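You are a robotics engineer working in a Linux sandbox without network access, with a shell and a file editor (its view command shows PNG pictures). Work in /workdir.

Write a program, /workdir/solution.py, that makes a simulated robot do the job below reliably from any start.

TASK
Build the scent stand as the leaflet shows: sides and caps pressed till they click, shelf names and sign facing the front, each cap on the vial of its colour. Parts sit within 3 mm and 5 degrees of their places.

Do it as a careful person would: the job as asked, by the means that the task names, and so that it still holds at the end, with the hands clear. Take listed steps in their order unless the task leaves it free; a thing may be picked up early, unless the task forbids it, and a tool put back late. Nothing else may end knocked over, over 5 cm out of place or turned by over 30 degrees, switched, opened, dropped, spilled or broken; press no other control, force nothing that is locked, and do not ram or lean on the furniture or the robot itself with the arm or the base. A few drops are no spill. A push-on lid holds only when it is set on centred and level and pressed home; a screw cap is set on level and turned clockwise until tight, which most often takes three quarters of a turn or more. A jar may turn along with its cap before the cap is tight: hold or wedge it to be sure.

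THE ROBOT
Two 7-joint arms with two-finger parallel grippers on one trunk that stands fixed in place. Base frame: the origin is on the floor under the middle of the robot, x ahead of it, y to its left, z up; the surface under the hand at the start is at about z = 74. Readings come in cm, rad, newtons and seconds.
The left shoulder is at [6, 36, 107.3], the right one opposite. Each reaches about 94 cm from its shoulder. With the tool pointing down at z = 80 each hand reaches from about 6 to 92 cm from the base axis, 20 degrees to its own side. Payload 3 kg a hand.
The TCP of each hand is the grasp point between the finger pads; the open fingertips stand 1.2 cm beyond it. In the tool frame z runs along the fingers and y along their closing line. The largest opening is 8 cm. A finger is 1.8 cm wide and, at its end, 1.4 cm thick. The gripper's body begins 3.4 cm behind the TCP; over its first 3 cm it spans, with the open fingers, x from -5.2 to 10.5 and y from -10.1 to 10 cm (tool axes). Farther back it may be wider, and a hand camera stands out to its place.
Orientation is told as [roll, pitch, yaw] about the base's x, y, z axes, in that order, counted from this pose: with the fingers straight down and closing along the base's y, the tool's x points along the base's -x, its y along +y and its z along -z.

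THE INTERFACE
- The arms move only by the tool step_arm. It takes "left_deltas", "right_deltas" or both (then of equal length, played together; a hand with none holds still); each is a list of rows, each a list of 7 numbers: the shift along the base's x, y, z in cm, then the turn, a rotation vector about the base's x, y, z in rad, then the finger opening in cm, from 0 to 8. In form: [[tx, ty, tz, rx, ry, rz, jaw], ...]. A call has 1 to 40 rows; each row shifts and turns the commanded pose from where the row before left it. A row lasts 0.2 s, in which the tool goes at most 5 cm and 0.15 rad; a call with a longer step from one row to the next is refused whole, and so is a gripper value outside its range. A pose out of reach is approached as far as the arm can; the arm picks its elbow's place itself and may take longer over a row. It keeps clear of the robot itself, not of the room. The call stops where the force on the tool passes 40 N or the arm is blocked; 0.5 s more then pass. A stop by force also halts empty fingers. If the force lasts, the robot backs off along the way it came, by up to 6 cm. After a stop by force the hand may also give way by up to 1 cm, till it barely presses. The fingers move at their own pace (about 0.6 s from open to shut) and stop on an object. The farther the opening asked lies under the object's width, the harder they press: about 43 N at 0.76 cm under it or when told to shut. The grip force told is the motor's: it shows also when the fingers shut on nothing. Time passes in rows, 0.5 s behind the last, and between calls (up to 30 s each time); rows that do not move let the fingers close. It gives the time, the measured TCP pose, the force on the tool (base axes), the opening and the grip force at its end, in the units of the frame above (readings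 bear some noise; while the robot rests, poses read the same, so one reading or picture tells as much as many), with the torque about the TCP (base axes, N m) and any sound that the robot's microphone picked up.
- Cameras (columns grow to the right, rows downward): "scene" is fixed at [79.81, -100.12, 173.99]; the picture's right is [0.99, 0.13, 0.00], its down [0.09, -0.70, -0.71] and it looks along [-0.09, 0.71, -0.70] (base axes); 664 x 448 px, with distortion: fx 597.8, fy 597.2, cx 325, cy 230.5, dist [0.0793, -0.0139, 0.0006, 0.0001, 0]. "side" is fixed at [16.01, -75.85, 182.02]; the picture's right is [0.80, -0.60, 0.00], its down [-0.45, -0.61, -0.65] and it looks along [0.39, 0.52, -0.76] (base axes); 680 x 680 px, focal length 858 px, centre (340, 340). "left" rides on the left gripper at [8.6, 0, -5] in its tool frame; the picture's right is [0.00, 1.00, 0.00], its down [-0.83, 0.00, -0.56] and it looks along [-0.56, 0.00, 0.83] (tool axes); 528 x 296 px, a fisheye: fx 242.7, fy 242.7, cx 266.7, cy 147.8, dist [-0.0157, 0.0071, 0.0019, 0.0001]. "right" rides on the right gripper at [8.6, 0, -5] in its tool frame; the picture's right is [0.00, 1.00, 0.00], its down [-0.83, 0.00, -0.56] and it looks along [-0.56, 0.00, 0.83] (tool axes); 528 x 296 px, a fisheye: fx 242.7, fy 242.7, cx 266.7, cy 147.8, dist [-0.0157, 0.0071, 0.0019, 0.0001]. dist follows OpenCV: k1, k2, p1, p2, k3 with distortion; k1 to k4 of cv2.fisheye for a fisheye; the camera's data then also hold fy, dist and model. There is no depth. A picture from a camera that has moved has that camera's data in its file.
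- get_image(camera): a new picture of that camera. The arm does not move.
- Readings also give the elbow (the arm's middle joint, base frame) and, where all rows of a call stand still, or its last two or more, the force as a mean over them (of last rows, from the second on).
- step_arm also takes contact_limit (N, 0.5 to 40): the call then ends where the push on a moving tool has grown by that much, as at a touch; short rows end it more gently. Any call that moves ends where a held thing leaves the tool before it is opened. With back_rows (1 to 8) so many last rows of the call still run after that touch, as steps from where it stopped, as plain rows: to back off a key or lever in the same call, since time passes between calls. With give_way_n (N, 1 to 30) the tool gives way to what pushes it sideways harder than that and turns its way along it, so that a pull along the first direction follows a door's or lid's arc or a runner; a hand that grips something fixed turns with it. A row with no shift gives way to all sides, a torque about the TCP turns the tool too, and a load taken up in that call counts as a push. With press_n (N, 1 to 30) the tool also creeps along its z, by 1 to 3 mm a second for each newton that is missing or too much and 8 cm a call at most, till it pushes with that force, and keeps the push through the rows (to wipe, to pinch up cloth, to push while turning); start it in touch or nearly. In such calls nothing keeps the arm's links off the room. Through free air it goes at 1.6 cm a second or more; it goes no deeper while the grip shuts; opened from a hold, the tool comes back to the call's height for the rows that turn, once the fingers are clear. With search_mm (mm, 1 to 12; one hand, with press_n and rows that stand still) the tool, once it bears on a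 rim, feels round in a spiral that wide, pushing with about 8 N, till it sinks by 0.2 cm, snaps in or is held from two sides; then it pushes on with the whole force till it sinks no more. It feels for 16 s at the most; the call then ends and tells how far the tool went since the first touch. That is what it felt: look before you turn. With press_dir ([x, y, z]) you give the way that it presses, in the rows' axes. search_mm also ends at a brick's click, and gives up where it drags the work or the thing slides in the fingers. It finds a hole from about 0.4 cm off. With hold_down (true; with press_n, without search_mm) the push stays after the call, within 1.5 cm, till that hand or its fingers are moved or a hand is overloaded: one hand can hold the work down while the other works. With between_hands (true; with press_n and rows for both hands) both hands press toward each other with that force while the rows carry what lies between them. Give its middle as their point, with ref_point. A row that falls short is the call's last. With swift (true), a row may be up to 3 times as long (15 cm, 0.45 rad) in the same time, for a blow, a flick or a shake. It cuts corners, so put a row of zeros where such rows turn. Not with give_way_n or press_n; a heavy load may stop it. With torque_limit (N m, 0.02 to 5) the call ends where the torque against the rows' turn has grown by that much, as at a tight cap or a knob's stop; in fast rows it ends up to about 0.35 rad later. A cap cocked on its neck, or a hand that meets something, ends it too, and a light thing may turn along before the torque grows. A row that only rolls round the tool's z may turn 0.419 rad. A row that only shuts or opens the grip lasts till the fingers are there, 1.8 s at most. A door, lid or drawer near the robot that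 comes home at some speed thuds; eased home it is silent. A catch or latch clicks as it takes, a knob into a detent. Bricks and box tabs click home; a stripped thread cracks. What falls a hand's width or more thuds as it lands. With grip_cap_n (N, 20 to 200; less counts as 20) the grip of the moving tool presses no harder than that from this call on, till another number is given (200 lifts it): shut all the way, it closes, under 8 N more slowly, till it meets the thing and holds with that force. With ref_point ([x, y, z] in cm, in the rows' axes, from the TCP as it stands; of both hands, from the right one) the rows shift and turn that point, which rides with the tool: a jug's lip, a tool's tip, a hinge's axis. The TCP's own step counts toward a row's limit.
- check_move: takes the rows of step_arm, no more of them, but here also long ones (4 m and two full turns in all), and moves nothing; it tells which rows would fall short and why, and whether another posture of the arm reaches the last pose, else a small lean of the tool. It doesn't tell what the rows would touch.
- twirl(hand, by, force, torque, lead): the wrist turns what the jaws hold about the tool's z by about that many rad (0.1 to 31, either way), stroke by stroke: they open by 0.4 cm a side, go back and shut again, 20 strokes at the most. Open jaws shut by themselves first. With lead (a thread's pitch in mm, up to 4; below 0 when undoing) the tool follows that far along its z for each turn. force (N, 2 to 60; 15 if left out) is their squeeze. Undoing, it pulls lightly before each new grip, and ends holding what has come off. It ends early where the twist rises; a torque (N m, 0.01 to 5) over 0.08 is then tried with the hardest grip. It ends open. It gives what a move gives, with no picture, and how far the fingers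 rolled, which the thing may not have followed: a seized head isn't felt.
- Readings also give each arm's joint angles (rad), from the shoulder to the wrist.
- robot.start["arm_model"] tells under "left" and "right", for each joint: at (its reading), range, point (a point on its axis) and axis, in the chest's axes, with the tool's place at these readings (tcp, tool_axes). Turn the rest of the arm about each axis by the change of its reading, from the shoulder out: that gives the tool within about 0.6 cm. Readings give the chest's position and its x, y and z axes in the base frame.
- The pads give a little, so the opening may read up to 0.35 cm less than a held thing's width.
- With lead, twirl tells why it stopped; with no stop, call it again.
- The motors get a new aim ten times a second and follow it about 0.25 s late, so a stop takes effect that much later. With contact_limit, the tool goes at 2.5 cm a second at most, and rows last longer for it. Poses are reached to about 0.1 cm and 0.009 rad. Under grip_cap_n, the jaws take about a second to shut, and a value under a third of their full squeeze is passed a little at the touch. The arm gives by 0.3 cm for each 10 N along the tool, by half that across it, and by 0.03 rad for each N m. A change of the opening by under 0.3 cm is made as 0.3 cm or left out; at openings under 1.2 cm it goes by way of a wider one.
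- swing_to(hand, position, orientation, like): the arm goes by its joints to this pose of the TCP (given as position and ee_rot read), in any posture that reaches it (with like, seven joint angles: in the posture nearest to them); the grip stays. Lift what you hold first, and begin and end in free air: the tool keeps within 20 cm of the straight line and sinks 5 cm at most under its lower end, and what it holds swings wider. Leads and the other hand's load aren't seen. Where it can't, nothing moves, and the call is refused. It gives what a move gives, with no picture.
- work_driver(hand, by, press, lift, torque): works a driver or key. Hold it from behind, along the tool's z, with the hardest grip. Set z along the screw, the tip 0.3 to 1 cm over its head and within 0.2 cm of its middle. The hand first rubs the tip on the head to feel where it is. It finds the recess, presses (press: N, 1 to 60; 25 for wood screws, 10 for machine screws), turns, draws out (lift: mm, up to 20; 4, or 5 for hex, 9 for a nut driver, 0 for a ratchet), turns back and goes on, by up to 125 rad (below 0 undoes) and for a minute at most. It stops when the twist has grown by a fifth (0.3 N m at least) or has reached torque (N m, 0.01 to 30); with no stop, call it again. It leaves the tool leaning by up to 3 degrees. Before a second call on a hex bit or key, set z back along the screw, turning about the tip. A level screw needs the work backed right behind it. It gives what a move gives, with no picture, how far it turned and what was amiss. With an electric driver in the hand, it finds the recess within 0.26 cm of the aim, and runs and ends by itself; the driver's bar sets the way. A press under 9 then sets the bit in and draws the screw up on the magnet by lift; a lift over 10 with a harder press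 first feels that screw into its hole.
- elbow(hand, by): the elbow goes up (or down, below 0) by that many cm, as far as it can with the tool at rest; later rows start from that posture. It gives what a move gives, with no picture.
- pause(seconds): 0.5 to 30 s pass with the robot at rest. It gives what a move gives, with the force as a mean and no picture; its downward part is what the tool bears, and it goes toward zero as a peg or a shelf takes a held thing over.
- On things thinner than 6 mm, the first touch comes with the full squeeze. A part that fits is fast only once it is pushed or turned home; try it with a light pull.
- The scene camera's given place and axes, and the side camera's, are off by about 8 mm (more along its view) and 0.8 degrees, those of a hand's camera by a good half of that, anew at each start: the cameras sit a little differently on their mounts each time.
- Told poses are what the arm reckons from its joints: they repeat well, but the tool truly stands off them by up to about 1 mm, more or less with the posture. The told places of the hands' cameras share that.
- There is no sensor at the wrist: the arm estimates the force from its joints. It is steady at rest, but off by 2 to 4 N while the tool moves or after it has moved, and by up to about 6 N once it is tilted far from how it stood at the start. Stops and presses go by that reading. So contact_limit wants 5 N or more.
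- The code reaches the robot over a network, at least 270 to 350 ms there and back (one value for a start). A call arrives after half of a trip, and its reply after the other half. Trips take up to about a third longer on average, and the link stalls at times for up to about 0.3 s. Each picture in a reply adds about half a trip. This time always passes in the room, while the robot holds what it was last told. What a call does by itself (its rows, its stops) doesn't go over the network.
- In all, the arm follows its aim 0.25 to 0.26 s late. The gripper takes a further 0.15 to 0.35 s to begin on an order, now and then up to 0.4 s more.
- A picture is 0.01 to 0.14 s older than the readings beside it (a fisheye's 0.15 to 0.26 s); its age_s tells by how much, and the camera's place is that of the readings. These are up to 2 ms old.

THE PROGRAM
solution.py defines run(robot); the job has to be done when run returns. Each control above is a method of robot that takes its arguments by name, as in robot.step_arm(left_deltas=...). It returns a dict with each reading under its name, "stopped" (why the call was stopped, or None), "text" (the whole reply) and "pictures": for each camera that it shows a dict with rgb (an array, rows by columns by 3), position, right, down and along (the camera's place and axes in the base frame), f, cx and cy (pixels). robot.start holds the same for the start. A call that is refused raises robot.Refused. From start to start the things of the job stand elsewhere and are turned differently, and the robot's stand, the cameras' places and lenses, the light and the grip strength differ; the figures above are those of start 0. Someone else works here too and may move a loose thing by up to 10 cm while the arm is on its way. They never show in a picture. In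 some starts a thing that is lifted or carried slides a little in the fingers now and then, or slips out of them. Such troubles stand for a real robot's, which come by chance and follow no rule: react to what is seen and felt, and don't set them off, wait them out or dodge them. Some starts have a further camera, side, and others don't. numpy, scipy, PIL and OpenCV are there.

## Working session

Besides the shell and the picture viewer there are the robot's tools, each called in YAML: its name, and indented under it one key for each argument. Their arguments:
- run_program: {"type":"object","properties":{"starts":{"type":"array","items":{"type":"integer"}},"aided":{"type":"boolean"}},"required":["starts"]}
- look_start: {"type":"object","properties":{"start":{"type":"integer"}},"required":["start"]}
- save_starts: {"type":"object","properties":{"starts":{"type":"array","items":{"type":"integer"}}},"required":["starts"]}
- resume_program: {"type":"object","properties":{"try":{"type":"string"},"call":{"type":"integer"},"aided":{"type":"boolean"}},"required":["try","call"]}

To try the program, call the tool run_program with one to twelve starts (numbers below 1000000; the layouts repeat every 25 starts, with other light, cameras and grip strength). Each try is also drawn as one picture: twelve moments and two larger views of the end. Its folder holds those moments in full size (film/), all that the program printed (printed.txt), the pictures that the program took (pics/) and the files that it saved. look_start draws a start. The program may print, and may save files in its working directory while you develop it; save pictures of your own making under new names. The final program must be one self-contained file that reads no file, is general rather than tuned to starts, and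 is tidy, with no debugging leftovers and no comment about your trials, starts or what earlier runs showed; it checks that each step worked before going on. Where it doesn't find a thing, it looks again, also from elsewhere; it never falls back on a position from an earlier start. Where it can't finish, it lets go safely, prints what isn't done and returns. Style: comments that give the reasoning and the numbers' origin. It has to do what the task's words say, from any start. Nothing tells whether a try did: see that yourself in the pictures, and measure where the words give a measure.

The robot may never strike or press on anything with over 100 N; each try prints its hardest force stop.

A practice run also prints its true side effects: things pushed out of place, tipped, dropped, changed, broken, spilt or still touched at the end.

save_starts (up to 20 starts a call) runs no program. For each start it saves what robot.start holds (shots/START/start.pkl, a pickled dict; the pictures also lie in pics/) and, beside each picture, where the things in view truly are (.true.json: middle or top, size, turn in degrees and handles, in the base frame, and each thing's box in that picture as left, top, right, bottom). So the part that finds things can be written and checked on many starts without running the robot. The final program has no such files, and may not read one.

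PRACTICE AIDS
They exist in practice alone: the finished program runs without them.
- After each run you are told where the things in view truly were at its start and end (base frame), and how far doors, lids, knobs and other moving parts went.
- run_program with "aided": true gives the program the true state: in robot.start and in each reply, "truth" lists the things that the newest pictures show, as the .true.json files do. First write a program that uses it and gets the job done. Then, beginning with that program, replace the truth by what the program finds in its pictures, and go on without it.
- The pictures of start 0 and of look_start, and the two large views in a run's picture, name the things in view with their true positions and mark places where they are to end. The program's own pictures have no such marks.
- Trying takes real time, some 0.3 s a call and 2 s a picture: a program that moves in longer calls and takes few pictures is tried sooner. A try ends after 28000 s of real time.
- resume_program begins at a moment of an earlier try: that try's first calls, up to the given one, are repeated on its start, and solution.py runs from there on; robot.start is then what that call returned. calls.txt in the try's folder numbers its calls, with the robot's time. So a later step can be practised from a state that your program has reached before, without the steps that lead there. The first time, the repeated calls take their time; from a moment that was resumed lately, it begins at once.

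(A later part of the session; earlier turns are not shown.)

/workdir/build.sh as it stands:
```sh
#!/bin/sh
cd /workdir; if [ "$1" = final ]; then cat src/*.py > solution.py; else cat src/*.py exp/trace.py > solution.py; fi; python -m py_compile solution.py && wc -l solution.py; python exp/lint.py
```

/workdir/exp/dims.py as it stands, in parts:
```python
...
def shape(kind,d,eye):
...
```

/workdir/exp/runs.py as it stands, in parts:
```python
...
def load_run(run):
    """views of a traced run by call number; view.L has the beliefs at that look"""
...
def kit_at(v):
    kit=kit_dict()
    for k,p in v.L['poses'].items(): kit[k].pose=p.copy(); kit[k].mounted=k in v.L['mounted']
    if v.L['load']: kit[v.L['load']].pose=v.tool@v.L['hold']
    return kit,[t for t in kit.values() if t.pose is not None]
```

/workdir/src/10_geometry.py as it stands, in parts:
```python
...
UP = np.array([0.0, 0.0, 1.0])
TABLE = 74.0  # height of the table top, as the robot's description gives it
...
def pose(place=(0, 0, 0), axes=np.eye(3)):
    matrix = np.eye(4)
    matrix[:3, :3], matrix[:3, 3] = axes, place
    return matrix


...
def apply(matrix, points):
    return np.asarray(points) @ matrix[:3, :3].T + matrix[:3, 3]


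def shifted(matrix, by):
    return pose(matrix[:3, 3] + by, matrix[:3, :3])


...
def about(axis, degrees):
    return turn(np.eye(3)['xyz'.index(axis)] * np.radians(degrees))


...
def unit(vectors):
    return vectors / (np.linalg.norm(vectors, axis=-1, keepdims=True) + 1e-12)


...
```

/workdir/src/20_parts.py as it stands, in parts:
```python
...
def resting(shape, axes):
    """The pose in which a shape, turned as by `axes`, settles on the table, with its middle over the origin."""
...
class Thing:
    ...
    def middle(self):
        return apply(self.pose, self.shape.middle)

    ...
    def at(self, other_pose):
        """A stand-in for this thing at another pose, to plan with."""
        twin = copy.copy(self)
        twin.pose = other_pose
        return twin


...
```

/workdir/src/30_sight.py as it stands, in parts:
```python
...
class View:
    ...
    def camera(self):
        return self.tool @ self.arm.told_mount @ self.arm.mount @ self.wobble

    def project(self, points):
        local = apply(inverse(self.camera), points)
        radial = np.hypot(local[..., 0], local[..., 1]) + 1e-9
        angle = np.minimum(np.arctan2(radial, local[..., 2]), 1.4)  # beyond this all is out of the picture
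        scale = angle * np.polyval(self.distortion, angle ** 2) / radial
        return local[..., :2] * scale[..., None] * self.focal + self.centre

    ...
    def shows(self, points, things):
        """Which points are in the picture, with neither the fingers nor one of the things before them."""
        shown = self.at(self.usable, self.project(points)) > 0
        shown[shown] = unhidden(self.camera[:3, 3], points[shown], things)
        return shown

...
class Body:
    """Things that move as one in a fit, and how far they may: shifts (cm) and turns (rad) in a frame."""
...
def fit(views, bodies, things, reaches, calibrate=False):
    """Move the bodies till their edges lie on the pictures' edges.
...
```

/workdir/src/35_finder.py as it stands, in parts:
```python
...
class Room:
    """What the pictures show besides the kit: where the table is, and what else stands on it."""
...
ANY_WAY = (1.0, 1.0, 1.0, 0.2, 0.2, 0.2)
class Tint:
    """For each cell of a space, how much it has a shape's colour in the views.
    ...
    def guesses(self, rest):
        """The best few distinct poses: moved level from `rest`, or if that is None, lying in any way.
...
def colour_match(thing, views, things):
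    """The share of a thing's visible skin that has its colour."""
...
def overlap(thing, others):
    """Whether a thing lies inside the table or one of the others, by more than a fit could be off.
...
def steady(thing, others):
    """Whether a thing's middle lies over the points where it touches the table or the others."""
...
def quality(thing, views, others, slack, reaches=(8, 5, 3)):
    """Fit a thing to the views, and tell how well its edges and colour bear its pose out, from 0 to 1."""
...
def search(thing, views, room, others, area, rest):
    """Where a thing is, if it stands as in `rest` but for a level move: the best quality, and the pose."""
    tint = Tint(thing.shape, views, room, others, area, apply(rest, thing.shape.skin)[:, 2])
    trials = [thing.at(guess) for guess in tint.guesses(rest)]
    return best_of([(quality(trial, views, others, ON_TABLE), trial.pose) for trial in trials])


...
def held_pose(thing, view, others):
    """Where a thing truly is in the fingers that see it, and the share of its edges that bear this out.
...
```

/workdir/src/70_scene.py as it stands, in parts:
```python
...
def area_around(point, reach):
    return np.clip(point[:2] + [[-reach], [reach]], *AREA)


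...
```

```bash
cd /workdir && cat src/80_job.py; cat exp/t_seek.py; cat exp/t_survey.py; cat resume.txt
```

```text
# ---------------------------------------------------------------------------
# Handling the parts
# ---------------------------------------------------------------------------

class Hands(Scene):
    """Taking, setting down and mounting one part; each step checks itself and raises Trouble if it failed."""

    HOVER = 6.0  # a part is looked at from at least this far above its grip
    TOUCH = 7.0  # N; the arm's force estimate is off by up to 4 N while it moves
    PRESS = 30   # N; the most that the robot's own press gives
    SEATED = 0.5  # cm; a part that is not home lies at least twice this off it, on a peg or a rim

    def __init__(self, robot):
        super().__init__(robot)
        self.subject = None  # the part that is being handled

    def hover_over(self, thing, arm, grip, tool):
        """Bring the fingers over a thing, look at it, and give `tool` corrected by what is seen."""
        self.subject, believed, arm.jaw = thing, thing.pose, grip.opening
        self.travel(arm, shifted(tool, self.HOVER * UP))
        if not self.refit([thing], [self.look(arm)]):
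            raise Trouble(f'the {thing.name} is not where it was')
        thing.pose[2, 3] = (thing.pose[2, 3] + believed[2, 3]) / 2  # one view from above tells heights poorly
        return thing.pose @ inverse(believed) @ tool

    def descend(self, arm, tool, to):
        """Move level till over a tool pose, then down to `to` cm above it."""
        self.move(arm, shifted(tool, max(to, arm.aim[2, 3] - tool[2, 3]) * UP), shifted(tool, to * UP), pace=0.3)

    def take(self, thing, plan):
        arm, tool = plan.arm, self.hover_over(thing, plan.arm, plan.grip, plan.pick)
        near = shifted(tool, 2.5 * unit(UP - tool[2, 1] * tool[:3, 1]))  # the last bit goes along the pads
        self.descend(arm, near, self.HOVER - 2.5)
        self.move(arm, near, tool, pace=0.3, contact_limit=self.TOUCH)
        self.shut(arm, thing, plan.grip, tool)
        try:
            self.move(arm, shifted(arm.aim, 2.5 * UP), pace=0.25)
            if thing.gap_to(held_pose(thing, self.look(arm), self.things(thing))[0]) > 0.9:
                raise Trouble(f'the {thing.name} has slid in the fingers')
        except Trouble:  # here it can still go back to where it came from
            if arm.load:
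                self.lower(arm)
            raise

    def shut(self, arm, thing, grip, tool):
        # Shut at full speed, a finger would strike the part; steps of 0.45 cm make the touch gentle.
        opening = arm.set_jaw(*(grip.width + np.array([0.9, 0.45, 0])), 0)
        if not -0.7 < opening - grip.width < 0.4:  # the pads give
            arm.set_jaw(max(grip.opening, opening))
            raise Trouble(f'the fingers missed the {thing.name}')
        off = (inverse(arm.pose) @ tool)[:3, 3] * (1, 0, 1)  # along y the fingers have centred it
        arm.load, arm.hold, arm.grip = thing, pose(off) @ inverse(tool) @ thing.pose, grip

    def let_go(self, arm):
        arm.load = None
        arm.set_jaw(arm.grip.opening)
        self.rise(arm)

    def lower(self, arm):
        """Let a load down till it touches something, and let go of it."""
        arm.go(shifted(arm.aim, (TABLE + FINGERTIP - arm.aim[2, 3]) * UP), pace=0.3, contact_limit=self.TOUCH)
        self.let_go(arm)

    def rise(self, arm):
        arm.relax()
        self.move(arm, shifted(arm.aim, self.HOVER * UP), pace=0.3)

    def see_load(self, arm):
        """Correct the pose in which an arm holds its load; give the view, and whether the load was recognised."""
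        view = self.look(arm)
        arm.load.pose = view.tool @ arm.hold
        arm.load.pose, support = held_pose(arm.load, view, self.things(arm.load))
        arm.hold = inverse(view.tool) @ arm.load.pose
        return view, support > 0.33

    def aimed(self, arm, goal):
        """The tool pose that brings what the arm holds to `goal`; a round thing keeps its spin."""
        if arm.load.round:
            goal = goal @ pose(axes=about('z', heading_of((inverse(goal) @ arm.aim @ arm.hold)[:3, 0])))
        return goal @ inverse(arm.hold)

    def set_down(self, plan):
        arm, thing = plan.arm, plan.arm.load
        self.travel(arm, shifted(plan.place, 3 * UP))
        self.see_load(arm)
        tool = self.aimed(arm, plan.goal)
        self.descend(arm, tool, 3)
        arm.go(shifted(tool, -0.3 * UP), pace=0.3, contact_limit=self.TOUCH)
        thing.pose = tool @ arm.hold
        self.let_go(arm)
        if not self.refit([thing], [self.look(arm)]):
            raise Trouble(f'the {thing.name} did not stay where it was set down')

    def put_away(self, arm):
        """Set down what an arm holds: upright if the grip allows that, else as it hangs from the fingers."""
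        thing, others = arm.load, self.things(arm.load)
        for axes, others_then in ((np.eye(3), others), (FINGERS_DOWN @ arm.hold[:3, :3], None)):
            plan = self.planner.staging(thing, others, *self.planner.holding(arm), axes, others_then)
            if plan:
                return self.set_down(plan)
        self.travel(arm, self.planner.over_open_table(arm, others))
        self.lower(arm)
        raise Trouble(f'the {thing.name} had to be put down anyhow')

    def hand_over(self, plan):
        """Pass a part to the other hand, which stands it upright."""
        giver, taker, thing = plan.arm, self.other(plan.arm), plan.arm.load
        self.travel(giver, plan.place)
        self.see_load(giver)
        tool, taker.jaw = thing.pose @ plan.second.tool, plan.second.opening
        way = taker.way_out(tool)
        self.fly(taker, way[-1])
        try:
            self.move(taker, way[0], backed(tool, 4), pace=0.5)
            self.move(taker, tool, pace=0.3, contact_limit=self.TOUCH)
            self.shut(taker, thing, plan.second, tool)
            giver.load = None
            giver.set_jaw(plan.grip.opening)
        finally:  # whichever hand is empty has to leave the way it came
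            empty = giver if taker.load else taker
            self.move(empty, backed(empty.aim, 4), *empty.way_out(empty.aim)[[0, -1]], pace=0.4)
        self.put_away(taker)

    def line_up(self, arm):
        """Bring what an arm holds just above its home, by sight; give the tool pose that has it home."""
        part = arm.load
        for _ in range(3):
            view, recognised = self.see_load(arm)
            if not recognised:
                raise Trouble(f'the {part.name} has shifted in the fingers')
            if not self.refit(self.stand, [view]):
                raise Trouble('the stand is not where it was')
            if part.round:  # a vial has 0.1 cm of play in its pocket, a shelf a little less on its pegs
                fit([view], [Body(part.bearers, (0.08, 0.08, 0.03, 0.002, 0.002, 0.005))], self.things(), (4, 3))
            tool = self.aimed(arm, part.home)
            error = np.linalg.norm((tool - arm.aim)[:2, 3]) + 10 * np.linalg.norm(turn_between(arm.aim, tool))
            self.descend(arm, tool, part.depth + 1.5)
            if error < 0.5:  # a larger correction is worth a look of its own
                break
        return tool

    def insert(self, plan):
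        arm, part, clicks = plan.arm, plan.arm.load, self.link.clicks
        self.travel(arm, shifted(plan.place, (part.depth + 2) * UP))
        tool = self.line_up(arm)

        def short():
            part.pose = arm.pose @ arm.hold
            arm.check_load()
            return arm.pose[2, 3] - tool[2, 3]

        # While it presses, the tool gives way sideways: else the tight fits jam.
        arm.go(shifted(tool, -0.1 * UP), pace=0.3, contact_limit=self.TOUCH)
        arm.press(8, 6, give_way_n=2)
        if short() > 0.6 * part.depth:  # it bears on the rim
            arm.press(10, 6, search_mm=4)
        if not -0.8 < short() < 0.6 * part.depth:
            raise Trouble(f'the {part.name} did not go in')
        if part.clicks and self.link.clicks == clicks:
            arm.press(self.PRESS, 12, give_way_n=2)
        part.pose = part.home
        self.let_go(arm)
        view, seen = self.look(arm), part.at(part.home)
        self.refit(self.stand + [part], [view])
        body = Body([seen], np.repeat([0.3, 0.03], 3))
        fit([view], [body], self.things(part) + [seen], (8, 4, 3))
        if part.clicks and self.link.clicks > clicks:
            part.mounted = True
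        elif body.support < 0.5 or seen.gap_to(part.home) > self.SEATED:
            raise Trouble(f'the {part.name} does not sit in its place')
        else:
            part.mounted = not part.clicks

    def push_home(self, part):
        """Push a part that sits in its place with the fingertips till it clicks."""
        pushes, clicks = pushes_for(part), self.link.clicks
        stances = self.planner.stances(part, self.things(part), pushes)
        plan = self.planner.join(pushes, stances, stances, part.home)
        if not plan:
            raise Trouble(f'no hand can get at the {part.name} to press it')
        arm, tool = plan.arm, self.hover_over(part, plan.arm, plan.grip, plan.pick)
        self.descend(arm, tool, 3)
        arm.go(shifted(tool, -0.1 * UP), pace=0.3, contact_limit=self.TOUCH)
        arm.press(self.PRESS, 10, give_way_n=2)
        for _ in range(6):  # 0.1 cm more adds about 3 N, till the robot's own limit of 40 N stops it
            if self.link.clicks > clicks or arm.step([[0, 0, -0.1, 0, 0, 0, 0]])['stopped']:
                break
        arm.relax()
        self.rise(arm)
        part.pushes += 1
        # What has borne the hardest push twice can only have clicked before, unheard among other noises.
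        if self.link.clicks > clicks or part.pushes >= 2:
            part.pose, part.mounted = part.home, True


# ---------------------------------------------------------------------------
# The job
# ---------------------------------------------------------------------------

class Job(Hands):
    ATTEMPTS = 5  # at one step
    STEPS = 7     # for one part: it may have to be cleared of others, stood up, brought nearer, mounted and pushed
    FAIR = 0.35   # a plan that scores less is worth looking for a detour

    @property
    def undone(self):
        return [part for part in self.parts if not part.mounted]

    def make_room(self, part):
        """Set a part aside if the growing stand would put it out of the gripper's reach."""
        earlier = self.parts[:self.parts.index(part)]
        others, then = self.things(part), self.things(part, *earlier) + [thing.at(thing.home) for thing in earlier]
        now, later = (self.planner.picks(part, things) for things in (others, then))
        if later[1].scores.max(initial=0) < min(0.5, now[1].scores.max(initial=0)):
            plan = self.planner.staging(part, others, *now, others_then=then)
            if plan:
                self.take(part, plan)
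                self.set_down(plan)

    def best_plan(self, part):
        """A plan that takes a part home; or else one that stands it where such a plan is to be had."""
        others = self.things(part)
        plan = self.planner.homeward(part, others)(part.pose) if part.upright else None
        if plan and plan.score > self.FAIR:
            return plan, self.insert
        picks = self.planner.picks(part, others)
        detour = self.planner.staging(part, others, *picks, others_then=others)
        if plan and not (detour and detour.score > plan.score + 0.15):
            return plan, self.insert
        passing = None if detour and (part.upright or detour.score > 0.5) else self.planner.hand_over(part, *picks)
        if passing and not (detour and detour.score > passing.score):
            return passing, self.hand_over
        return detour, self.set_down

    def clear_around(self, part):
        """No hand can do anything with a part where it lies: move it, or a loose neighbour, into the open."""
        def gap(thing):
            return part.shape.distance(apply(inverse(part.pose) @ thing.pose, thing.shape.skin)).min()

        for thing in sorted((thing for thing in self.undone if gap(thing) < 10), key=gap):
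            others = self.things(thing)
            plan = self.planner.staging(thing, others, *self.planner.picks(thing, others), thing.pose[:3, :3])
            if plan:
                self.take(thing, plan)
                return self.set_down(plan)
        raise Trouble(f'no hand can get at the {part.name}')

    def advance(self):
        """Bring the first part that is not mounted one step nearer to it."""
        part = self.subject = self.undone[0]
        if part.gap_to(part.home) < self.SEATED * (1 + part.clicks):
            if part.clicks:
                return self.push_home(part)
            part.pose, part.mounted = part.home, True
            return None
        (plan, finish), fallen = self.best_plan(part), not part.upright
        if not plan:
            return self.clear_around(part)
        self.take(part, plan)
        finish(plan)
        if fallen:  # it may have lain on the mark that tells its faces apart
            self.review(part.middle, [part])
        return None

    def clear_hands(self):
        """Park both arms.  A wrist may have wound itself up: rows can't undo that, a swing in free air can."""
        for arm in self.arms:
            try:
                arm.relax()
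                self.park(arm)
            except Trouble:
                with suppress(Trouble):
                    arm.go(shifted(arm.aim, 15 * UP), pace=0.4)
        for arm in self.arms:
            with suppress(Trouble):
                arm.swing(arm.parking, arm.usual_joints)

    def recover(self):
        """After trouble: get the hands clear, see anew where things are, and set down what is still held."""
        if not self.planner:
            return self.clear_hands()
        self.planner.shunned += [arm.aim for arm in self.arms]
        subject = self.subject or self.board
        centre = self.board.middle if subject.pose is None else subject.middle
        self.clear_hands()
        self.review(centre, [thing for thing in self.undone if thing.pose is None or thing is subject and thing not in self.loads])
        for arm in self.arms:
            if arm.load:
                self.put_away(arm)
        return None

    def persist(self, step, *arguments):
        """Do a step, and after trouble set things right and do it again."""
        for attempt in range(self.ATTEMPTS):
            try:
                if attempt:
                    self.recover()
                return step(*arguments)
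            except Trouble:
                if attempt == self.ATTEMPTS - 1:
                    raise
        return None

    def prepare(self):
        self.persist(self.survey)
        for part in self.parts:
            self.persist(self.make_room, part)

    def build(self):
        """Mount the parts in the leaflet's order, then look the stand over; what is amiss is mounted again."""
        steps = Counter()
        while self.undone:
            part = self.undone[0]
            steps[part] += 1
            if steps[part] > self.STEPS:
                raise Trouble(f'the {part.name} would not go to its place')
            self.persist(self.advance)
            if not self.undone:
                self.subject = None
                self.persist(self.review, self.board.middle)

    def leave(self):
        """End with nothing in the hands and both away from the table."""
        for arm in self.arms * self.ATTEMPTS:
            with suppress(Trouble):
                if arm.load:
                    self.put_away(arm)
        self.clear_hands()


def run(robot):
    job = Job(robot)
    try:
        job.prepare()
        job.build()
    except Trouble as trouble:
        print(f'Not finished: {trouble}.  Not in place: {", ".join(part.name for part in job.undone) or "nothing known"}.')
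    finally:
        job.leave()
from exp.runs import *
import re
# replays every logged search of a fallen thing
for run in sys.argv[1:]:
    arms,V,D=load_run(run); room=Room([v for n,v in V.items() if n<23]); done=set()
    lines=open(f'runs/{run}/log.txt').read().split('\n'); prev=''
    for line in lines:
        m=re.search(r'c(\d+) +search (.*?) ([\d.]+) \[(.*?)\] up\[(.*?)\] views \[(.*)\]',line)
        if m and int(m[1])>36 and len(m[6].split(','))<5:
            views=[V[int(n)] for n in m[6].split(',')]; kit,things=kit_at(views[-1]); t=kit[m[2]]; others=[x for x in things if x is not t]
            before=max(n for n in V if n<views[0].number and m[2] in V[n].L['poses']); last=V[before].L['poses'][m[2]]; t0=time.time()
            q,P=search_fallen(t,views,room,others,area_around(apply(last,t.shape.middle),22),[last,t.home])
            print(run[4:],m[1],m[2],'old',m[3],m[4],'up',m[5],'NEW %.2f'%q,P is not None and (t.at(P).middle.round(1),P[2,:3].round(1)),'%.0fs'%(time.time()-t0),flush=True)
from exp.lib import *
for s in map(int,sys.argv[1:]):
    t0=time.time(); arms,views=load_survey(s); S=Scene.__new__(Scene); S.arms=list(arms.values()); S.board,S.parts=make_kit(); S.rack=Thing('rack',rack_shape()); S.planner=None
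    S.overview=lambda: views; Q={}
    _f=S.find
    def f(t,*a,**k): r=_f(t,*a,**k); Q[t.name]=r; return r
    S.find=f
    class Stop(Exception): pass
    def stop(*a,**k): raise Stop
    S.seek=S.look_at=stop
    try: S.survey()
    except Stop: pass
    K=true_kit(s); E={t.name:np.linalg.norm((t.middle-K[t.name].middle)[:2]) for t in S.things() if K[t.name].pose is not None and t.kind!='side'}
    print(s,'minq %s %.2f'%min(Q.items(),key=lambda x:x[1]),'maxerr %s %.2f'%max(E.items(),key=lambda x:x[1]),'missing',[t.name for t in S.parts if t.pose is None],'%.0fs'%(time.time()-t0),flush=True)
/workdir/runs/019_start3/ck260.pkl
```

```bash
cd /workdir && cat exp/runs.py; cat exp/t_crop.py; cat sumry.sh lg.sh; W=170 ./lg.sh 022_start12 60 130
```

```text
from exp.lib import *
import json,os
from PIL import Image
def load_run(run):
    """views of a traced run by call number; view.L has the beliefs at that look"""
    s=int(run.split('start')[1]); D=pickle.load(open(f'/workdir/runs/{run}/looks.pkl','rb')); views={}
    ck=sorted(glob.glob(f'/workdir/runs/{run}/ck*.pkl'))
    class R: Refused=Exception; start=pickle.load(open(ck[0],'rb'))['start'] if ck else FakeRobot(s).start
    link=Link(R); arms={k:Arm(link,k) for k in('left','right')}
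    files=sorted((f for f in glob.glob(f'/workdir/runs/{run}/pics/*.png') if not os.path.basename(f).startswith('000')),key=lambda f:int(os.path.basename(f).split('_')[0]))
    files=files[len(files)-len(D['looks']):]
    for (n,L),f in zip(D['looks'].items(),files):
        j=json.load(open(f[:-4]+'.json')); j['rgb']=np.array(Image.open(f).convert('RGB')); a=arms[L['side']]; assert L['side'] in f
        a.mount=inverse(a.told_mount)@L['mount']; v=View(a,j,L['tool'],L['opening']); v.L=L; v.number=n; views[n]=v
    return arms,views,D
def kit_at(v):
    kit=kit_dict()
    for k,p in v.L['poses'].items(): kit[k].pose=p.copy(); kit[k].mounted=k in v.L['mounted']
    if v.L['load']: kit[v.L['load']].pose=v.tool@v.L['hold']
    return kit,[t for t in kit.values() if t.pose is not None]
from exp.runs import *
# t_crop run x y z half out n n n
run=sys.argv[1]; P=np.array([float(v) for v in sys.argv[2:5]]); half=float(sys.argv[5]); arms,V,D=load_run(run); tiles=[]
for n in map(int,sys.argv[7:]):
    v=V[n]; u=v.project(P); r=half*243/np.linalg.norm(v.camera[:3,3]-P)
    M=np.array([[120/r,0,120-u[0]*120/r],[0,120/r,120-u[1]*120/r]]); im=cv2.warpAffine(v.rgb,M,(240,240),flags=cv2.INTER_CUBIC)
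    cv2.putText(im,str(n),(3,14),0,.5,(255,255,0),1); tiles.append(im)
while len(tiles)%6 and len(tiles)>6: tiles.append(tiles[0]*0)
save(sys.argv[6],np.vstack([np.hstack(tiles[k:k+6]) for k in range(0,len(tiles),6)]))
#!/bin/sh
for d in runs/$1_start*; do echo "== ${d#runs/} snaps $(grep -c 'heard: .*snap' $d/log.txt) thuds $(grep -c 'heard: .*thud' $d/log.txt) pushes $(grep -c ' push_home ' $d/log.txt | tr -d '\n') stagings $(grep -cE 'c[0-9]+ set_down' $d/log.txt) handovers $(grep -cE 'c[0-9]+ hand_over' $d/log.txt) $(grep -oE 'real [0-9]+ s mounted [0-9]+' $d/log.txt)"; grep -E "!!|REFUSED|Error|F passed|40 N" $d/log.txt | sed -E 's/^ *[0-9.]+ /   /; s/ +/ /g' | cut -c1-${W:-130}; done
#!/bin/sh
# lg.sh run [from-call [to-call]]: compact log
awk -v a=${2:-0} -v b=${3:-99999} '/^ *[0-9.]+ c[0-9]+/{n=substr($2,2)+0; if(n>=a&&n<=b) print}' runs/$1/log.txt | sed -E "s/^ *[0-9.]+ //; s/ +/ /g; s/'//g; s/\{contact_limit: 7.0\}/CL/; s/stopped in row [0-9]+ \([a-z]+ hand\): F changed by as much as was asked/TOUCH/; s/press_n: /P/; s/give_way_n: /gw/; s/-0\.0+([] ])/0\1/g; s/([[ ])0\.0+([] ])/\10\2/g; s/([[ \/s-])0\./\1./g; s/\{hand: [a-z]+\}/relax/" | cut -c1-${W:-170}
c60 held 60 left side [0 0 .00] [0 .0 0] s.86
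c60 fit 60 board [.10 .12 .05] [0 0 -.1] s1.00/1.00 n139
c62 r CL [44.56 -6.66 82.61] F [.7 .4 3.0] open 1.2 
c63 r {P8, gw2} [44.60 -6.67 82.60] F [0 -.2 6.5] open 1.2 
c64 r {P30, gw2} [44.59 -6.77 82.53] F [-1.3 -.2 29.7] open 1.2 heard: snap
c65 r [44.64 -6.78 82.52] F [-.4 .1 -.6] open 2.5 
c66 r relax [44.63 -6.77 82.62] F [-.1 -.9 -1.7] open 2.5 
c68 fit 68 board+ [-.10 -.04 -.05] [.1 .2 0] s.90/.84 n260
c68 fit 68 left side [-.09 -.05 -.37] [-.2 .5 0] s.76/.61 n87
c68 take right side left 1.00 h-31 l5 > h-0 l5 grip[0 7.8 12.4][40 12 75]
c71 fit 71 right side [0 -.03 -.01] [0 0 .2] s.86/.70 n92
c73 l CL [81.99 27.07 88.05] F [-.6 -1.2 -.2] open 2.5 
c74 l [81.99 27.09 87.98] F [-.7 -1.1 -.4] open 1.2 
c76 held 76 right side [0 .00 0] [0 0 0] s.83
c76 set_down left 1.00 h-31 l5 > h-0 l5 grip[0 7.8 12.4][40 12 75]
c77 l [47.73 12.55 95.71] F [.2 0 -.8] open 0 stopped in row 15 (left hand): the held thing left the tool
c78 l [47.75 12.55 95.71] F [.3 .1 -.7] open 0 
c79 l [47.75 12.55 95.71] F [.3 .1 -.6] open 0 
c79 !! set_down the right side slipped out of the fingers
c79 recover
c81 r relax [27.99 -57.99 112.00] F [-.8 .1 -1.6] open 2.5 
c82 l relax [28.01 57.99 111.97] F [.9 .7 .5] open 0 
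c82 review 
c91 seek right side 
c91 search right side .74 [60.0 12.0 82.7] up[0 -1.0 0] views [84, 87, 89, 91]
c91 take right side left .80 h-3 l-50 > h-135 l40 grip[0 2.7 6.8][38 15 75]
c94 fit 94 right side [-.03 -.01 -.03] [0 0 .1] s.87/.75 n106
c96 l CL [59.85 12.00 79.98] F [-1.7 2.0 1.8] open 2.54 
c97 l [59.86 12.01 79.99] F [-1.6 2.0 1.8] open 1.2 
c99 held 99 right side [0 0 0] [0 0 0] s.91
c99 set_down left .80 h-3 l-50 > h-135 l40 grip[0 2.7 6.8][38 15 75]
c101 held 101 right side [0 0 0] [0 0 0] s.70
c103 l CL [35.68 13.16 81.81] F [-.1 1.1 1.7] open 1.2 TOUCH
c104 l [35.61 13.13 81.82] F [-.4 .4 .7] open 2.5 
c106 fit 106 right side [-.02 .03 -.03] [0 .0 0] s.84/.74 n120
c106 review 
c115 seek right side 
c115 search right side .73 [37.6 15.0 81.9] up[0 .0 1.0] views [108, 111, 113, 115]
c115 take right side right 1.00 h-135 l35 > h102 l35 grip[0 2.7 6.8][62 -6 76]
c117 fit 117 right side [.04 .03 -.01] [0 .0 0] s.83/.67 n95
c119 r CL [35.74 13.11 81.78] F [-.3 -.4 1.0] open 2.5 
c120 r [35.73 13.12 81.78] F [-.4 -.4 1.1] open 1.2 
c122 held 122 right side [0 0 0] [0 .0 0] s.70
c122 insert right 1.00 h-135 l35 > h102 l35 grip[0 2.7 6.8][62 -6 76]
c124 held 124 right side [0 0 0] [0 .0 0] s.77
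c124 fit 124 board+ [.05 -.11 -.07] [-.1 0 0] s.86/.76 n166
c126 r CL [61.24 -3.30 82.72] F [-1.7 -.8 .3] open 1.2 TOUCH
c127 r {P8, gw2} [61.22 -3.25 82.70] F [.2 .2 5.4] open 1.2 
c128 r {P30, gw2} [61.18 -3.28 82.60] F [1.7 1.0 27.5] open 1.2 heard: snap
c129 r [61.17 -3.31 82.60] F [-.4 -1.0 -1.1] open 2.5 
c130 r relax [61.19 -3.31 82.68] F [-.5 -1.4 -2.2] open 2.5 
```

```bash
cd /workdir && ./build.sh && (python -m exp.t_survey 0 1 2 3 4 5 > /tmp/s1.txt 2>&1 & python -m exp.t_survey 6 7 8 9 10 11 > /tmp/s2.txt 2>&1; wait; cat /tmp/s1.txt /tmp/s2.txt)
```

```text
2221 solution.py
UNDEFINED {'default_rng', 'uniform', 'gumbel', 'choice'}
long lines [459, 855, 1189, 1392, 1438, 2040]
0 minq red vial 0.52 maxerr purple vial 0.14 missing [] 78s
1 minq purple vial 0.47 maxerr blue cap 0.27 missing [] 68s
2 minq red vial 0.56 maxerr blue cap 0.10 missing [] 61s
3 minq red vial 0.45 maxerr yellow vial 0.15 missing [] 63s
4 minq brown shelf 0.60 maxerr rack 0.07 missing [] 83s
5 minq brown shelf 0.55 maxerr yellow vial 0.10 missing [] 62s
6 minq orange vial 0.56 maxerr orange cap 0.13 missing [] 72s
7 minq red vial 0.48 maxerr blue cap 0.14 missing [] 67s
8 minq purple vial 0.42 maxerr cream shelf 0.09 missing [] 70s
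9 minq red vial 0.51 maxerr red vial 0.11 missing [] 68s
10 minq red vial 0.48 maxerr purple vial 0.16 missing [] 70s
11 minq board 0.55 maxerr red cap 0.09 missing [] 66s
```

```bash
cd /workdir && cat > exp/t_dbg.py <<'E'
from exp.runs import *
run,name=sys.argv[1],sys.argv[2]; nums=[int(n) for n in sys.argv[3:]]
arms,V,D=load_run(run); room=Room([v for n,v in V.items() if n<23])
views=[V[n] for n in nums]; kit,things=kit_at(views[-1]); t=kit[name]; others=[x for x in things if x is not t]
before=max(n for n in V if n<views[0].number and name in V[n].L['poses']); last=V[before].L['poses'][name]
print('last',t.at(last).middle.round(1))
area=area_around(apply(last,t.shape.middle),22)
if os.environ.get('AT'): area=area_around(np.array(eval(os.environ['AT'])),22)
for axes in [np.eye(3),about('y',90),about('y',-90),about('x',-90)]:
    q,P=search(t,views,room,others,area,resting(t.shape,axes)); print('rest %.2f'%q,P is not None and (t.at(P).middle.round(1),P[2,:3].round(1)))
for g in Tint(t.shape,views,room,others,area,(TABLE,TABLE+20)).guesses(None):
    tr=t.at(g); m=tr.middle.round(1); q=quality(tr,views,others,ANY_WAY); print(m,'%.2f'%q,steady(tr,others),tr.middle.round(1),tr.pose[2,:3].round(1))
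E
python -m exp.t_dbg 022_start12 "right side" 84 87 89 91; AT="(50,12,80)" python -m exp.t_dbg 022_start12 "right side" 84 87 89 91
```

```text
last [75.2 31.1 85. ]
rest 0.43 (array([61.7, 11.9, 81.9]), array([ 0., -0.,  1.]))
rest 0.16 (array([61.7, 18.2, 74.6]), array([-1.,  0.,  0.]))
rest 0.16 (array([61.2, 19.5, 74.6]), array([ 1.,  0., -0.]))
rest 0.33 (array([61. , 11.9, 82.7]), array([-0., -1.,  0.]))
[60.7 12.1 82.9] 0.73 True [60.  12.  82.7] [-0. -1.  0.]
[61.8 12.1 82.7] 0.24 False [61.6 12.  83. ] [0.  0.1 1. ]
[61.9 12.1 82.1] 0.00 False [61.7 11.8 82. ] [0.  0.2 1. ]
[61.4 12.6 83.2] 0.24 True [61.4 12.  83.6] [-0.  -1.   0.2]
[61.9 11.8 81.8] 0.43 True [61.7 11.9 81.9] [ 0. -0.  1.]
last [75.2 31.1 85. ]
rest 0.43 (array([61.7, 11.9, 81.9]), array([ 0., -0.,  1.]))
rest 0.13 (array([60.5,  9. , 74.6]), array([-1.,  0., -0.]))
rest 0.11 (array([61.5, 18. , 74.6]), array([ 1.,  0., -0.]))
rest 0.74 (array([60. , 12. , 82.7]), array([-0., -1.,  0.]))
[59.8 11.8 82.9] 0.74 True [60.  12.  82.7] [-0. -1.  0.]
[60.5 12.3 82.8] 0.74 True [60.  12.  82.7] [-0. -1.  0.]
[61.2 12.1 82. ] 0.26 False [61.  11.8 82.4] [0.  0.2 1. ]
[61.2 11.5 83. ] 0.00 True [60.9 12.1 82.8] [-0.  -1.   0.2]
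[60.  11.3 83.2] 0.41 True [60.  11.7 82.9] [-0.1 -1.  -0. ]
[47.8 27.5 84.2] 0.03 False [47.6 27.1 84.6] [ 0.7 -0.6  0.3]
[47.7 30.3 82.8] 0.04 False [47.6 30.1 83.3] [-0.7  0.3  0.7]
[56.1 26.6 78.6] 0.00 False [55.8 26.  78.3] [0.6 0.8 0. ]
[56.6 27.5 78. ] 0.00 False [56.8 26.7 78.3] [ 0.7  0.7 -0.1]
[55.2 27.  78.3] 0.00 False [56.1 27.3 78. ] [ 0.6  0.7 -0.3]
```

```bash
cd /workdir && W=170 ./lg.sh 022_start15 255 430 | grep -v "^c[0-9]* [lr] "
```

```text
c255 take right side left .88 h171 l5 > h-90 l5 grip[0 7.8 12.4][40 -5 75]
c257 fit 257 right side [-.04 .03 -.03] [0 0 .4] s.93/.76 n82
c262 held 262 right side [-.08 .02 .15] [.1 3.4 .2] s.87
c265 !! take the right side has slid in the fingers
c265 recover
c268 review 
c276 seek right side 
c276 search right side .17 [68.7 35.3 81.9] up[0 .0 1.0] views [270, 272, 274, 276]
c282 search right side .14 [66.3 34.3 82.7] up[0 -1.0 0] views [274, 276, 278, 280, 282]
c304 search right side .25 [57.0 36.7 84.6] up[0 -1.0 0] views [293, 296, 298, 300, 302, 304]
c312 search right side .29 [56.2 36.8 83.2] up[-.3 .1 1.0] views [302, 304, 306, 309, 312]
c312 !! seek the right side is not to be found
c312 checks brown shelf .78/.10, rack .80/.18
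c312 recover
c315 review 
c325 fit 325 board+ [-.09 -.12 .02] [.2 -.2 .3] s.88/.87 n1759
c325 seek right side 
c325 search right side .53 [61.1 48.5 81.9] up[0 0 1.0] views [317, 319, 322, 325]
c331 search right side .14 [61.7 40.9 82.7] up[0 1.0 0] views [322, 325, 327, 329, 331]
c353 search right side .36 [55.9 36.1 82.9] up[-.2 0 1.0] views [342, 345, 347, 349, 351, 353]
c359 search right side .38 [55.9 36.7 83.2] up[-.1 -.1 1.0] views [351, 353, 355, 357, 359]
c359 checks red cap .90/.10, sign .42/.21, cream shelf .81/.16, pink shelf .90/.24
c359 take right side left .50 h-6 l2 > h2 l5 grip[0 -2.4 3.8][69 -11 76]
c361 fit 361 right side [-.06 .06 -.10] [0 0 -1.0] s.47/.43 n169
c361 !! take the right side is not where it was
c361 recover
c364 review 
c372 seek right side 
c372 search right side .23 [53.6 38.4 83.7] up[.1 -1.0 0] views [366, 368, 370, 372]
c379 search right side .34 [56.0 37.0 83.1] up[0 .0 1.0] views [370, 372, 374, 376, 379]
c379 checks brown shelf .81/.08, rack .79/.13
c379 take right side left .97 h-100 l-55 > h0 l-55 grip[.7 7.8 11.0][40 -5 75]
c382 fit 382 right side [.21 -.12 .02] [0 .0 .6] s.80/.70 n54
c387 held 387 right side [-.57 .01 .33] [.7 .5 0] s.89
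c387 set_down left .97 h-100 l-55 > h0 l-55 grip[.7 7.8 11.0][40 -5 75]
c389 held 389 right side [-.58 0 .45] [-.6 -3.2 .9] s.82
c394 fit 394 right side [-.36 -.10 .02] [0 0 -.2] s.74/.63 n43
c394 take right side left .97 h-90 l-40 > h-178 l-40 grip[0 2.7 6.8][69 -11 76]
c396 fit 396 right side [-.06 0 .00] [0 0 1.1] s.83/.75 n96
c401 held 401 right side [-1.14 .01 1.34] [.1 0 .3] s.82
c404 !! take the right side has slid in the fingers
c404 recover
c407 review 
c416 seek right side 
c416 search right side .55 [39.5 -5.0 81.9] up[0 0 1.0] views [409, 411, 413, 416]
c424 search right side .67 [39.4 -5.2 81.9] up[0 0 1.0] views [413, 416, 418, 421, 424]
c424 checks purple cap .81/.04, orange cap .48/.04, sign .06/.26, pink shelf .89/.21
c424 seek sign 
c424 search sign .26 [56.2 -19.3 76.1] up[0 .0 1.0] views [409, 411, 413, 416]
```

```bash
cd /workdir && W=170 ./lg.sh 022_start15 255 268; W=600 ./lg.sh 022_start15 36 37 | head; python -m exp.t_crop 022_start15 56 37 81 16 v/a.png 257 262 270 272 274 276 366 368 370 372 374 376
```

```text
c255 take right side left .88 h171 l5 > h-90 l5 grip[0 7.8 12.4][40 -5 75]
c257 fit 257 right side [-.04 .03 -.03] [0 0 .4] s.93/.76 n82
c259 l CL [63.76 35.65 87.98] F [1.5 -1.2 1.4] open 2.52 
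c260 l [63.76 35.63 88.01] F [1.4 -1.1 1.4] open 1.18 
c262 held 262 right side [-.08 .02 .15] [.1 3.4 .2] s.87
c263 l CL [63.82 35.62 89.59] F [1.6 .3 -.6] open 1.15 TOUCH
c264 l [63.82 35.62 89.59] F [1.6 .2 -.2] open 2.55 
c265 !! take the right side has slid in the fingers
c265 recover
c267 r relax [27.94 -58.06 112.05] F [-2.2 2.7 2.0] open 7.99 
c268 l relax [28.00 58.01 112.02] F [1.2 -.9 -1.0] open 2.55 
c268 review 
c36 marks {board: [21.4, -8.5], brown shelf: [3.1, -.4], pink shelf: [-7.0, 0], cream shelf: [5.0, -.5], sign: [6.8, -.7]}
c36 [[-.045 .292 -.424 0 -.003 .005], [-.270 .282 .653 -.001 -.003 .002]]
c36 {board: [68.3 -2.7]-88, rack: [55.6 33.9]-100, left side: [55.1 30.9]-99, right side: [56.1 36.9]-99, brown shelf: [60.3 21.8]-4, pink shelf: [83.0 -7.2]91, cream shelf: [68.2 13.3]4, sign: [67.5 -17.4]177, orange vial: [79.3 -30.1]-150, blue vial: [68.4 -25.5]161, red vial: [67.1 -38.7]-176, purple vial: [82.2 -37.2]-135, yellow vial: [68.6 -33.5]178, green vial: [82.2 -23.5]-161, orange cap: [47.7 -22.2]-119, blue cap: [72.6 -38.8]114, red cap: [73.3 -22.2]-104, purple cap: [47.2 -15.5]99, yellow cap: [60.4 -41.4]-89, green cap: [73.7 -27.9]136}
c36 take pink shelf right .80 h1 l20 > h180 l20 grip[0 .3 2.4][48 2 74]
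```

View /workdir/v/a.png

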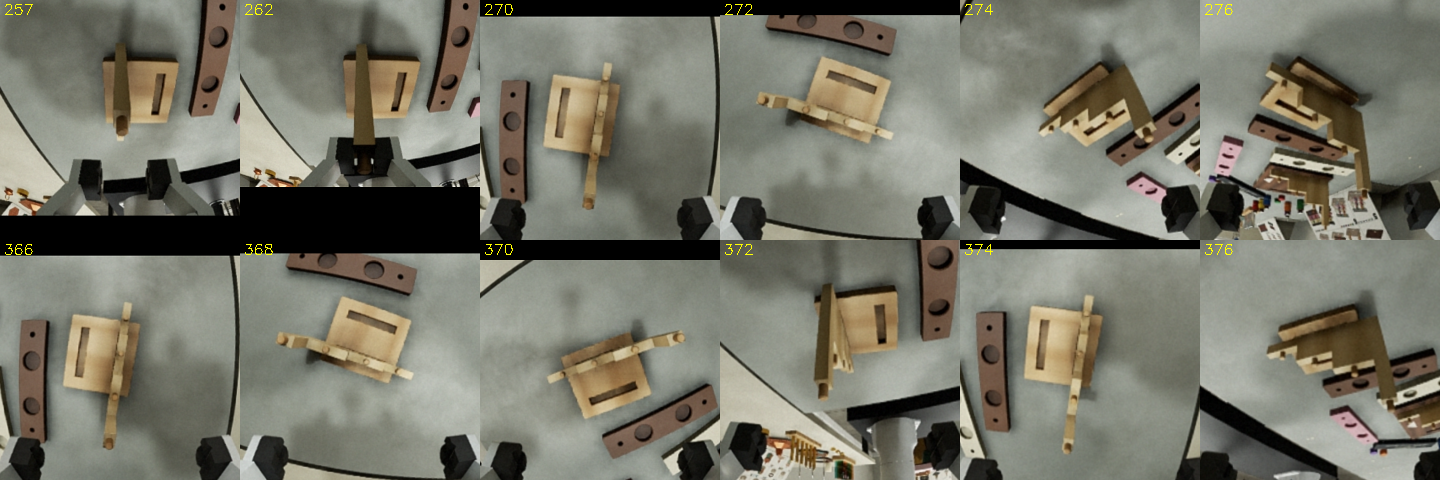

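```bash
cd /workdir && cat > exp/t_dbg2.py <<'E'
from exp.runs import *
run='022_start15'; name='right side'
arms,V,D=load_run(run); room=Room([v for n,v in V.items() if n<23])
v=V[262]; kit,things=kit_at(v); t=kit[name]; others=[x for x in things if x is not t]
P,s=held_pose(t,v,others); print(t.middle,t.at(P).middle,s)
last=shifted(P,(89.59-v.tool[2,3])*UP); print(t.at(last).middle)
for nums in ([270,272,274,276],[366,368,370,372],[370,372,374,376,379]):
    views=[V[n] for n in nums]
    for sl in (ANY_WAY,):
        tr=t.at(last); b=Body([tr],sl); fit(views,[b],others+[tr],(8,5,3)); print(tr.middle.round(2),tr.pose[2,:3].round(2),'support %.2f colour %.2f'%(b.support,colour_match(tr,views,others+[tr])),overlap(tr,others),steady(tr,others))
for v in [V[n] for n in (270,272,274,276)]:
    shape=t.shape; pts=apply(tr.pose,shape.skin); nn=shape.normals@tr.pose[:3,:3].T
    for nm,sel in (('top',nn[:,2]>.8),('face',np.abs(shape.normals[:,0])>.8)):
        m=sel&((unit(v.camera[:3,3]-pts)*nn).sum(1)>.3); m[m]=v.shows(pts[m],others+[tr])
        if m.sum(): print(v.number,nm,m.sum(),[np.percentile(v.at(x,v.project(pts[m])),[10,50,90]).round(2) for x in v.tones])
E
python -m exp.t_dbg2
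```

```text
[56.06772147 36.84009101 84.96226147] [56.3122925  36.81611023 84.36494171] 0.8909090909090909
[56.3122925  36.81611023 83.45494171]
[56.06 36.93 82.82] [0.   0.02 1.  ] support 0.64 colour 0.77 False True
[55.98 36.92 83.28] [0.01 0.04 1.  ] support 0.71 colour 0.73 False True
[55.97 37.02 83.14] [0.01 0.05 1.  ] support 0.50 colour 0.67 False True
270 top 89 [array([-60.74, -56.28, -51.64]), array([0.11, 0.33, 0.46]), array([-0.41, -0.08,  0.19])]
272 top 87 [array([-60.14, -55.1 , -41.82]), array([0.06, 0.23, 0.41]), array([-0.51,  0.07,  0.22])]
274 top 79 [array([-59.79, -52.74, -37.69]), array([0.09, 0.23, 0.37]), array([-0.52,  0.11,  0.31])]
274 face 432 [array([-64.31, -60.99, -54.8 ]), array([0.2 , 0.48, 0.61]), array([-0.95, -0.63,  0.01])]
276 top 81 [array([-61.44, -56.7 , -31.19]), array([0.1 , 0.29, 0.67]), array([-0.96,  0.06,  0.34])]
276 face 432 [array([-66.85, -63.04, -57.17]), array([0.29, 0.52, 0.72]), array([-1.16, -0.73, -0.07])]
```

```bash
cd /workdir && W=125 ./sumry.sh 022
```

```text
== 022_start1 snaps 8 thuds 1 pushes 0 stagings 6 handovers 1 real 1388 s mounted 18
 c42 r [86.86 -8.81 76.72] F [-0.6 -1.4 3.2] open 4.76 stopped in row 4 (right hand): F passed its limit at 40 N (the reading
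 c143 !! set_down the cream shelf slipped out of the fingers
 c175 !! set_down the cream shelf slipped out of the fingers
== 022_start10 snaps 8 thuds 0 pushes 1 stagings 2 handovers 0 real 1196 s mounted 18
 c91 !! insert the right side did not go in
== 022_start12 snaps 8 thuds 0 pushes 0 stagings 6 handovers 1 real 1448 s mounted 18
 c79 !! set_down the right side slipped out of the fingers
 c160 !! insert the pink shelf slipped out of the fingers
 c202 !! insert the cream shelf slipped out of the fingers
 c323 !! insert the yellow vial has shifted in the fingers
 c469 !! insert the green cap slipped out of the fingers
== 022_start13 snaps 8 thuds 1 pushes 1 stagings 4 handovers 0 real 1454 s mounted 18
 c46 !! set_down the pink shelf slipped out of the fingers
 c136 !! take the brown shelf is not where it was
 c160 !! take the brown shelf slipped out of the fingers
 c185 !! insert the brown shelf slipped out of the fingers
 c267 !! insert the sign slipped out of the fingers
== 022_start14 snaps 8 thuds 0 pushes 2 stagings 2 handovers 0 real 1207 s mounted 18
 c120 !! take the pink shelf is not where it was
== 022_start15 snaps 8 thuds 0 pushes 1 stagings 6 handovers 1 real 2029 s mounted 18
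 c61 !! set_down the sign slipped out of the fingers
 c102 !! seek the sign is not to be found
 c135 !! seek the sign is not to be found
 c168 !! seek the sign is not to be found
 c265 !! take the right side has slid in the fingers
 c312 !! seek the right side is not to be found
 c361 !! take the right side is not where it was
 c404 !! take the right side has slid in the fingers
 c591 !! insert the sign slipped out of the fingers
== 022_start16 snaps 8 thuds 0 pushes 1 stagings 2 handovers 0 real 1235 s mounted 18
 c149 !! take the fingers missed the cream shelf
 c192 !! take the sign has slid in the fingers
== 022_start17 snaps 8 thuds 0 pushes 0 stagings 3 handovers 0 real 1192 s mounted 18
== 022_start18 snaps 8 thuds 2 pushes 2 stagings 5 handovers 1 real 1448 s mounted 18
 c176 !! take the cream shelf slipped out of the fingers
 c344 !! insert the orange cap slipped out of the fingers
 c445 !! insert the red cap slipped out of the fingers
== 022_start2 snaps 8 thuds 0 pushes 2 stagings 4 handovers 0 real 1377 s mounted 18
 c281 !! take the right arm stopped in row 3 (right hand): the arm was blocked (forearm on something outside); the commanded 
 c377 !! take the fingers missed the blue cap
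== 022_start4 snaps 8 thuds 1 pushes 2 stagings 0 handovers 0 real 1183 s mounted 18
 c344 !! insert the green cap slipped out of the fingers
== 022_start7 snaps 8 thuds 0 pushes 1 stagings 2 handovers 0 real 1557 s mounted 18
 c45 !! take the sign slipped out of the fingers
 c83 !! seek the sign is not to be found
 c210 !! insert the brown shelf does not sit in its place
 c233 l {'contact_limit': 7.0} [55.01 -8.22 79.56] F [-2.4 -0.4 -1.8] open 4.77 stopped in row 4 (left hand): F passed its li
 c235 !! take the brown shelf has slid in the fingers
 c276 !! take the cream shelf slipped out of the fingers
 c300 l [63.71 7.66 76.76] F [-1.0 -1.4 2.4] open 4.74 stopped in row 4 (left hand): F passed its limit at 40 N (the readings
```

```bash
cd /workdir && W=190 ./lg.sh 022_start2 272 296; echo; W=190 ./lg.sh 022_start2 370 392; echo;  W=190 ./lg.sh 022_start16 142 164
```

```text
c272 r CL [63.63 -.77 85.28] F [-1.3 -.2 3.0] open 2.89 
c273 r {P8, gw2} [63.63 -.75 85.28] F [-2.4 -1.0 7.3] open 2.89 
c274 r [63.63 -.74 85.27] F [-1.3 -.3 .2] open 4.29 
c275 r relax [63.64 -.72 85.38] F [-1.3 -.2 .1] open 4.29 
c277 fit 277 board+ [-.02 .06 .01] [0 -.1 .1] s.77/.74 n653
c277 fit 277 purple vial [-.05 .13 -.04] [.7 -.4 0] s.75/.64 n28
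c277 take yellow vial right 1.00 h89 l-25 > h71 l-25 grip[.2 0 4.0][70 -8 84]
c279 fit 279 yellow vial [-.05 -.02 .02] [0 0 0] s.94/.89 n31
c281 r CL [74.74 -32.41 83.29] F [-.1 -.7 -.4] open 4.29 stopped in row 3 (right hand): the arm was blocked (forearm on something outside)
c281 !! take the right arm stopped in row 3 (right hand): the arm was blocked (forearm on something outside); the commanded pose is now the measured one
c281 recover
c283 r relax [28.00 -58.02 111.99] F [-.7 -1.5 -.3] open 4.29 
c284 l relax [28.01 58.03 111.98] F [1.5 1.9 .7] open 4.3 
c284 review 
c292 seek yellow vial 
c292 search yellow vial 0 [68.2 -11.2 76.0] up[.2 -1.0 0] views [286, 288, 290, 292]

c370 fit 370 board+ [.01 -.04 -.04] [0 .1 -.2] s.73/.63 n969
c370 fit 370 orange cap [.12 -.01 .02] [.2 -.1 0] s.74/.71 n34
c370 take blue cap right 1.00 h46 l-10 > h116 l-10 grip[.1 0 1.7][65 4 83]
c373 fit 373 blue cap [-.03 -.03 .02] [0 0 0] s.96/.94 n27
c375 r CL [72.51 -41.71 75.70] F [.5 -.4 .5] open 3.98 
c376 r [72.50 -41.69 75.70] F [.4 -.3 .2] open 0 
c377 r [72.51 -41.69 75.71] F [.6 -.4 .3] open 4.0 
c377 !! take the fingers missed the blue cap
c377 recover
c379 r relax [27.93 -58.02 112.03] F [.2 -1.2 1.0] open 4.0 
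c380 l relax [28.01 58.01 111.98] F [1.1 -.8 .7] open 3.98 
c380 review 
c388 seek blue cap 
c388 search blue cap .89 [77.3 -44.4 74.9] up[0 .0 1.0] views [382, 384, 386, 388]
c388 checks green cap .84/.03, yellow cap .73/.07, purple cap .91/.03, red cap .90/.06
c388 marks {blue cap: [.0, -6.8]}
c388 take blue cap right 1.00 h118 l-10 > h116 l-10 grip[.1 0 1.7][65 4 83]
c390 fit 390 blue cap [-.08 .01 .03] [0 .0 0] s.86/.82 n28
c392 r CL [77.13 -44.20 75.70] F [-.9 -1.1 .5] open 4.0 

c142 fit 142 board+ [0 0 .03] [-.1 0 .0] s.73/.69 n683
c142 fit 142 pink shelf [.13 .07 -.10] [.2 -.7 .3] s.79/.58 n272
c142 take cream shelf left .60 h-83 l-8 > h-175 l-8 grip[0 -.1 2.3][66 2 84]
c145 fit 145 cream shelf [-.03 .03 -.02] [0 0 .1] s.92/.90 n273
c147 l CL [65.38 19.32 76.28] F [.3 1.0 .4] open 6.56 
c148 l [65.42 19.36 76.28] F [-.2 1.6 0] open 0 
c149 l [65.42 19.35 76.28] F [-.1 1.6 .1] open 6.52 
c149 !! take the fingers missed the cream shelf
c149 recover
c151 r relax [27.99 -57.98 112.04] F [-1.6 1.2 -.5] open 6.52 
c152 l relax [28.03 57.95 111.98] F [.6 .5 .2] open 6.52 
c152 review 
c161 fit 161 board+ [-.03 .03 -.07] [-.1 -.1 -.1] s.85/.79 n2217
c161 seek cream shelf 
c161 search cream shelf .60 [72.4 26.2 74.9] up[0 .0 1.0] views [154, 156, 159, 161]
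c164 checks pink shelf .85/.08, brown shelf .79/.10
c164 marks {cream shelf: [.2, .0, -.4, .0, 1.9, .0, -1.5, 0]}
c164 take cream shelf left 1.00 h7 l-5 > h-85 l-5 grip[0 .0 1.4][66 2 84]
```

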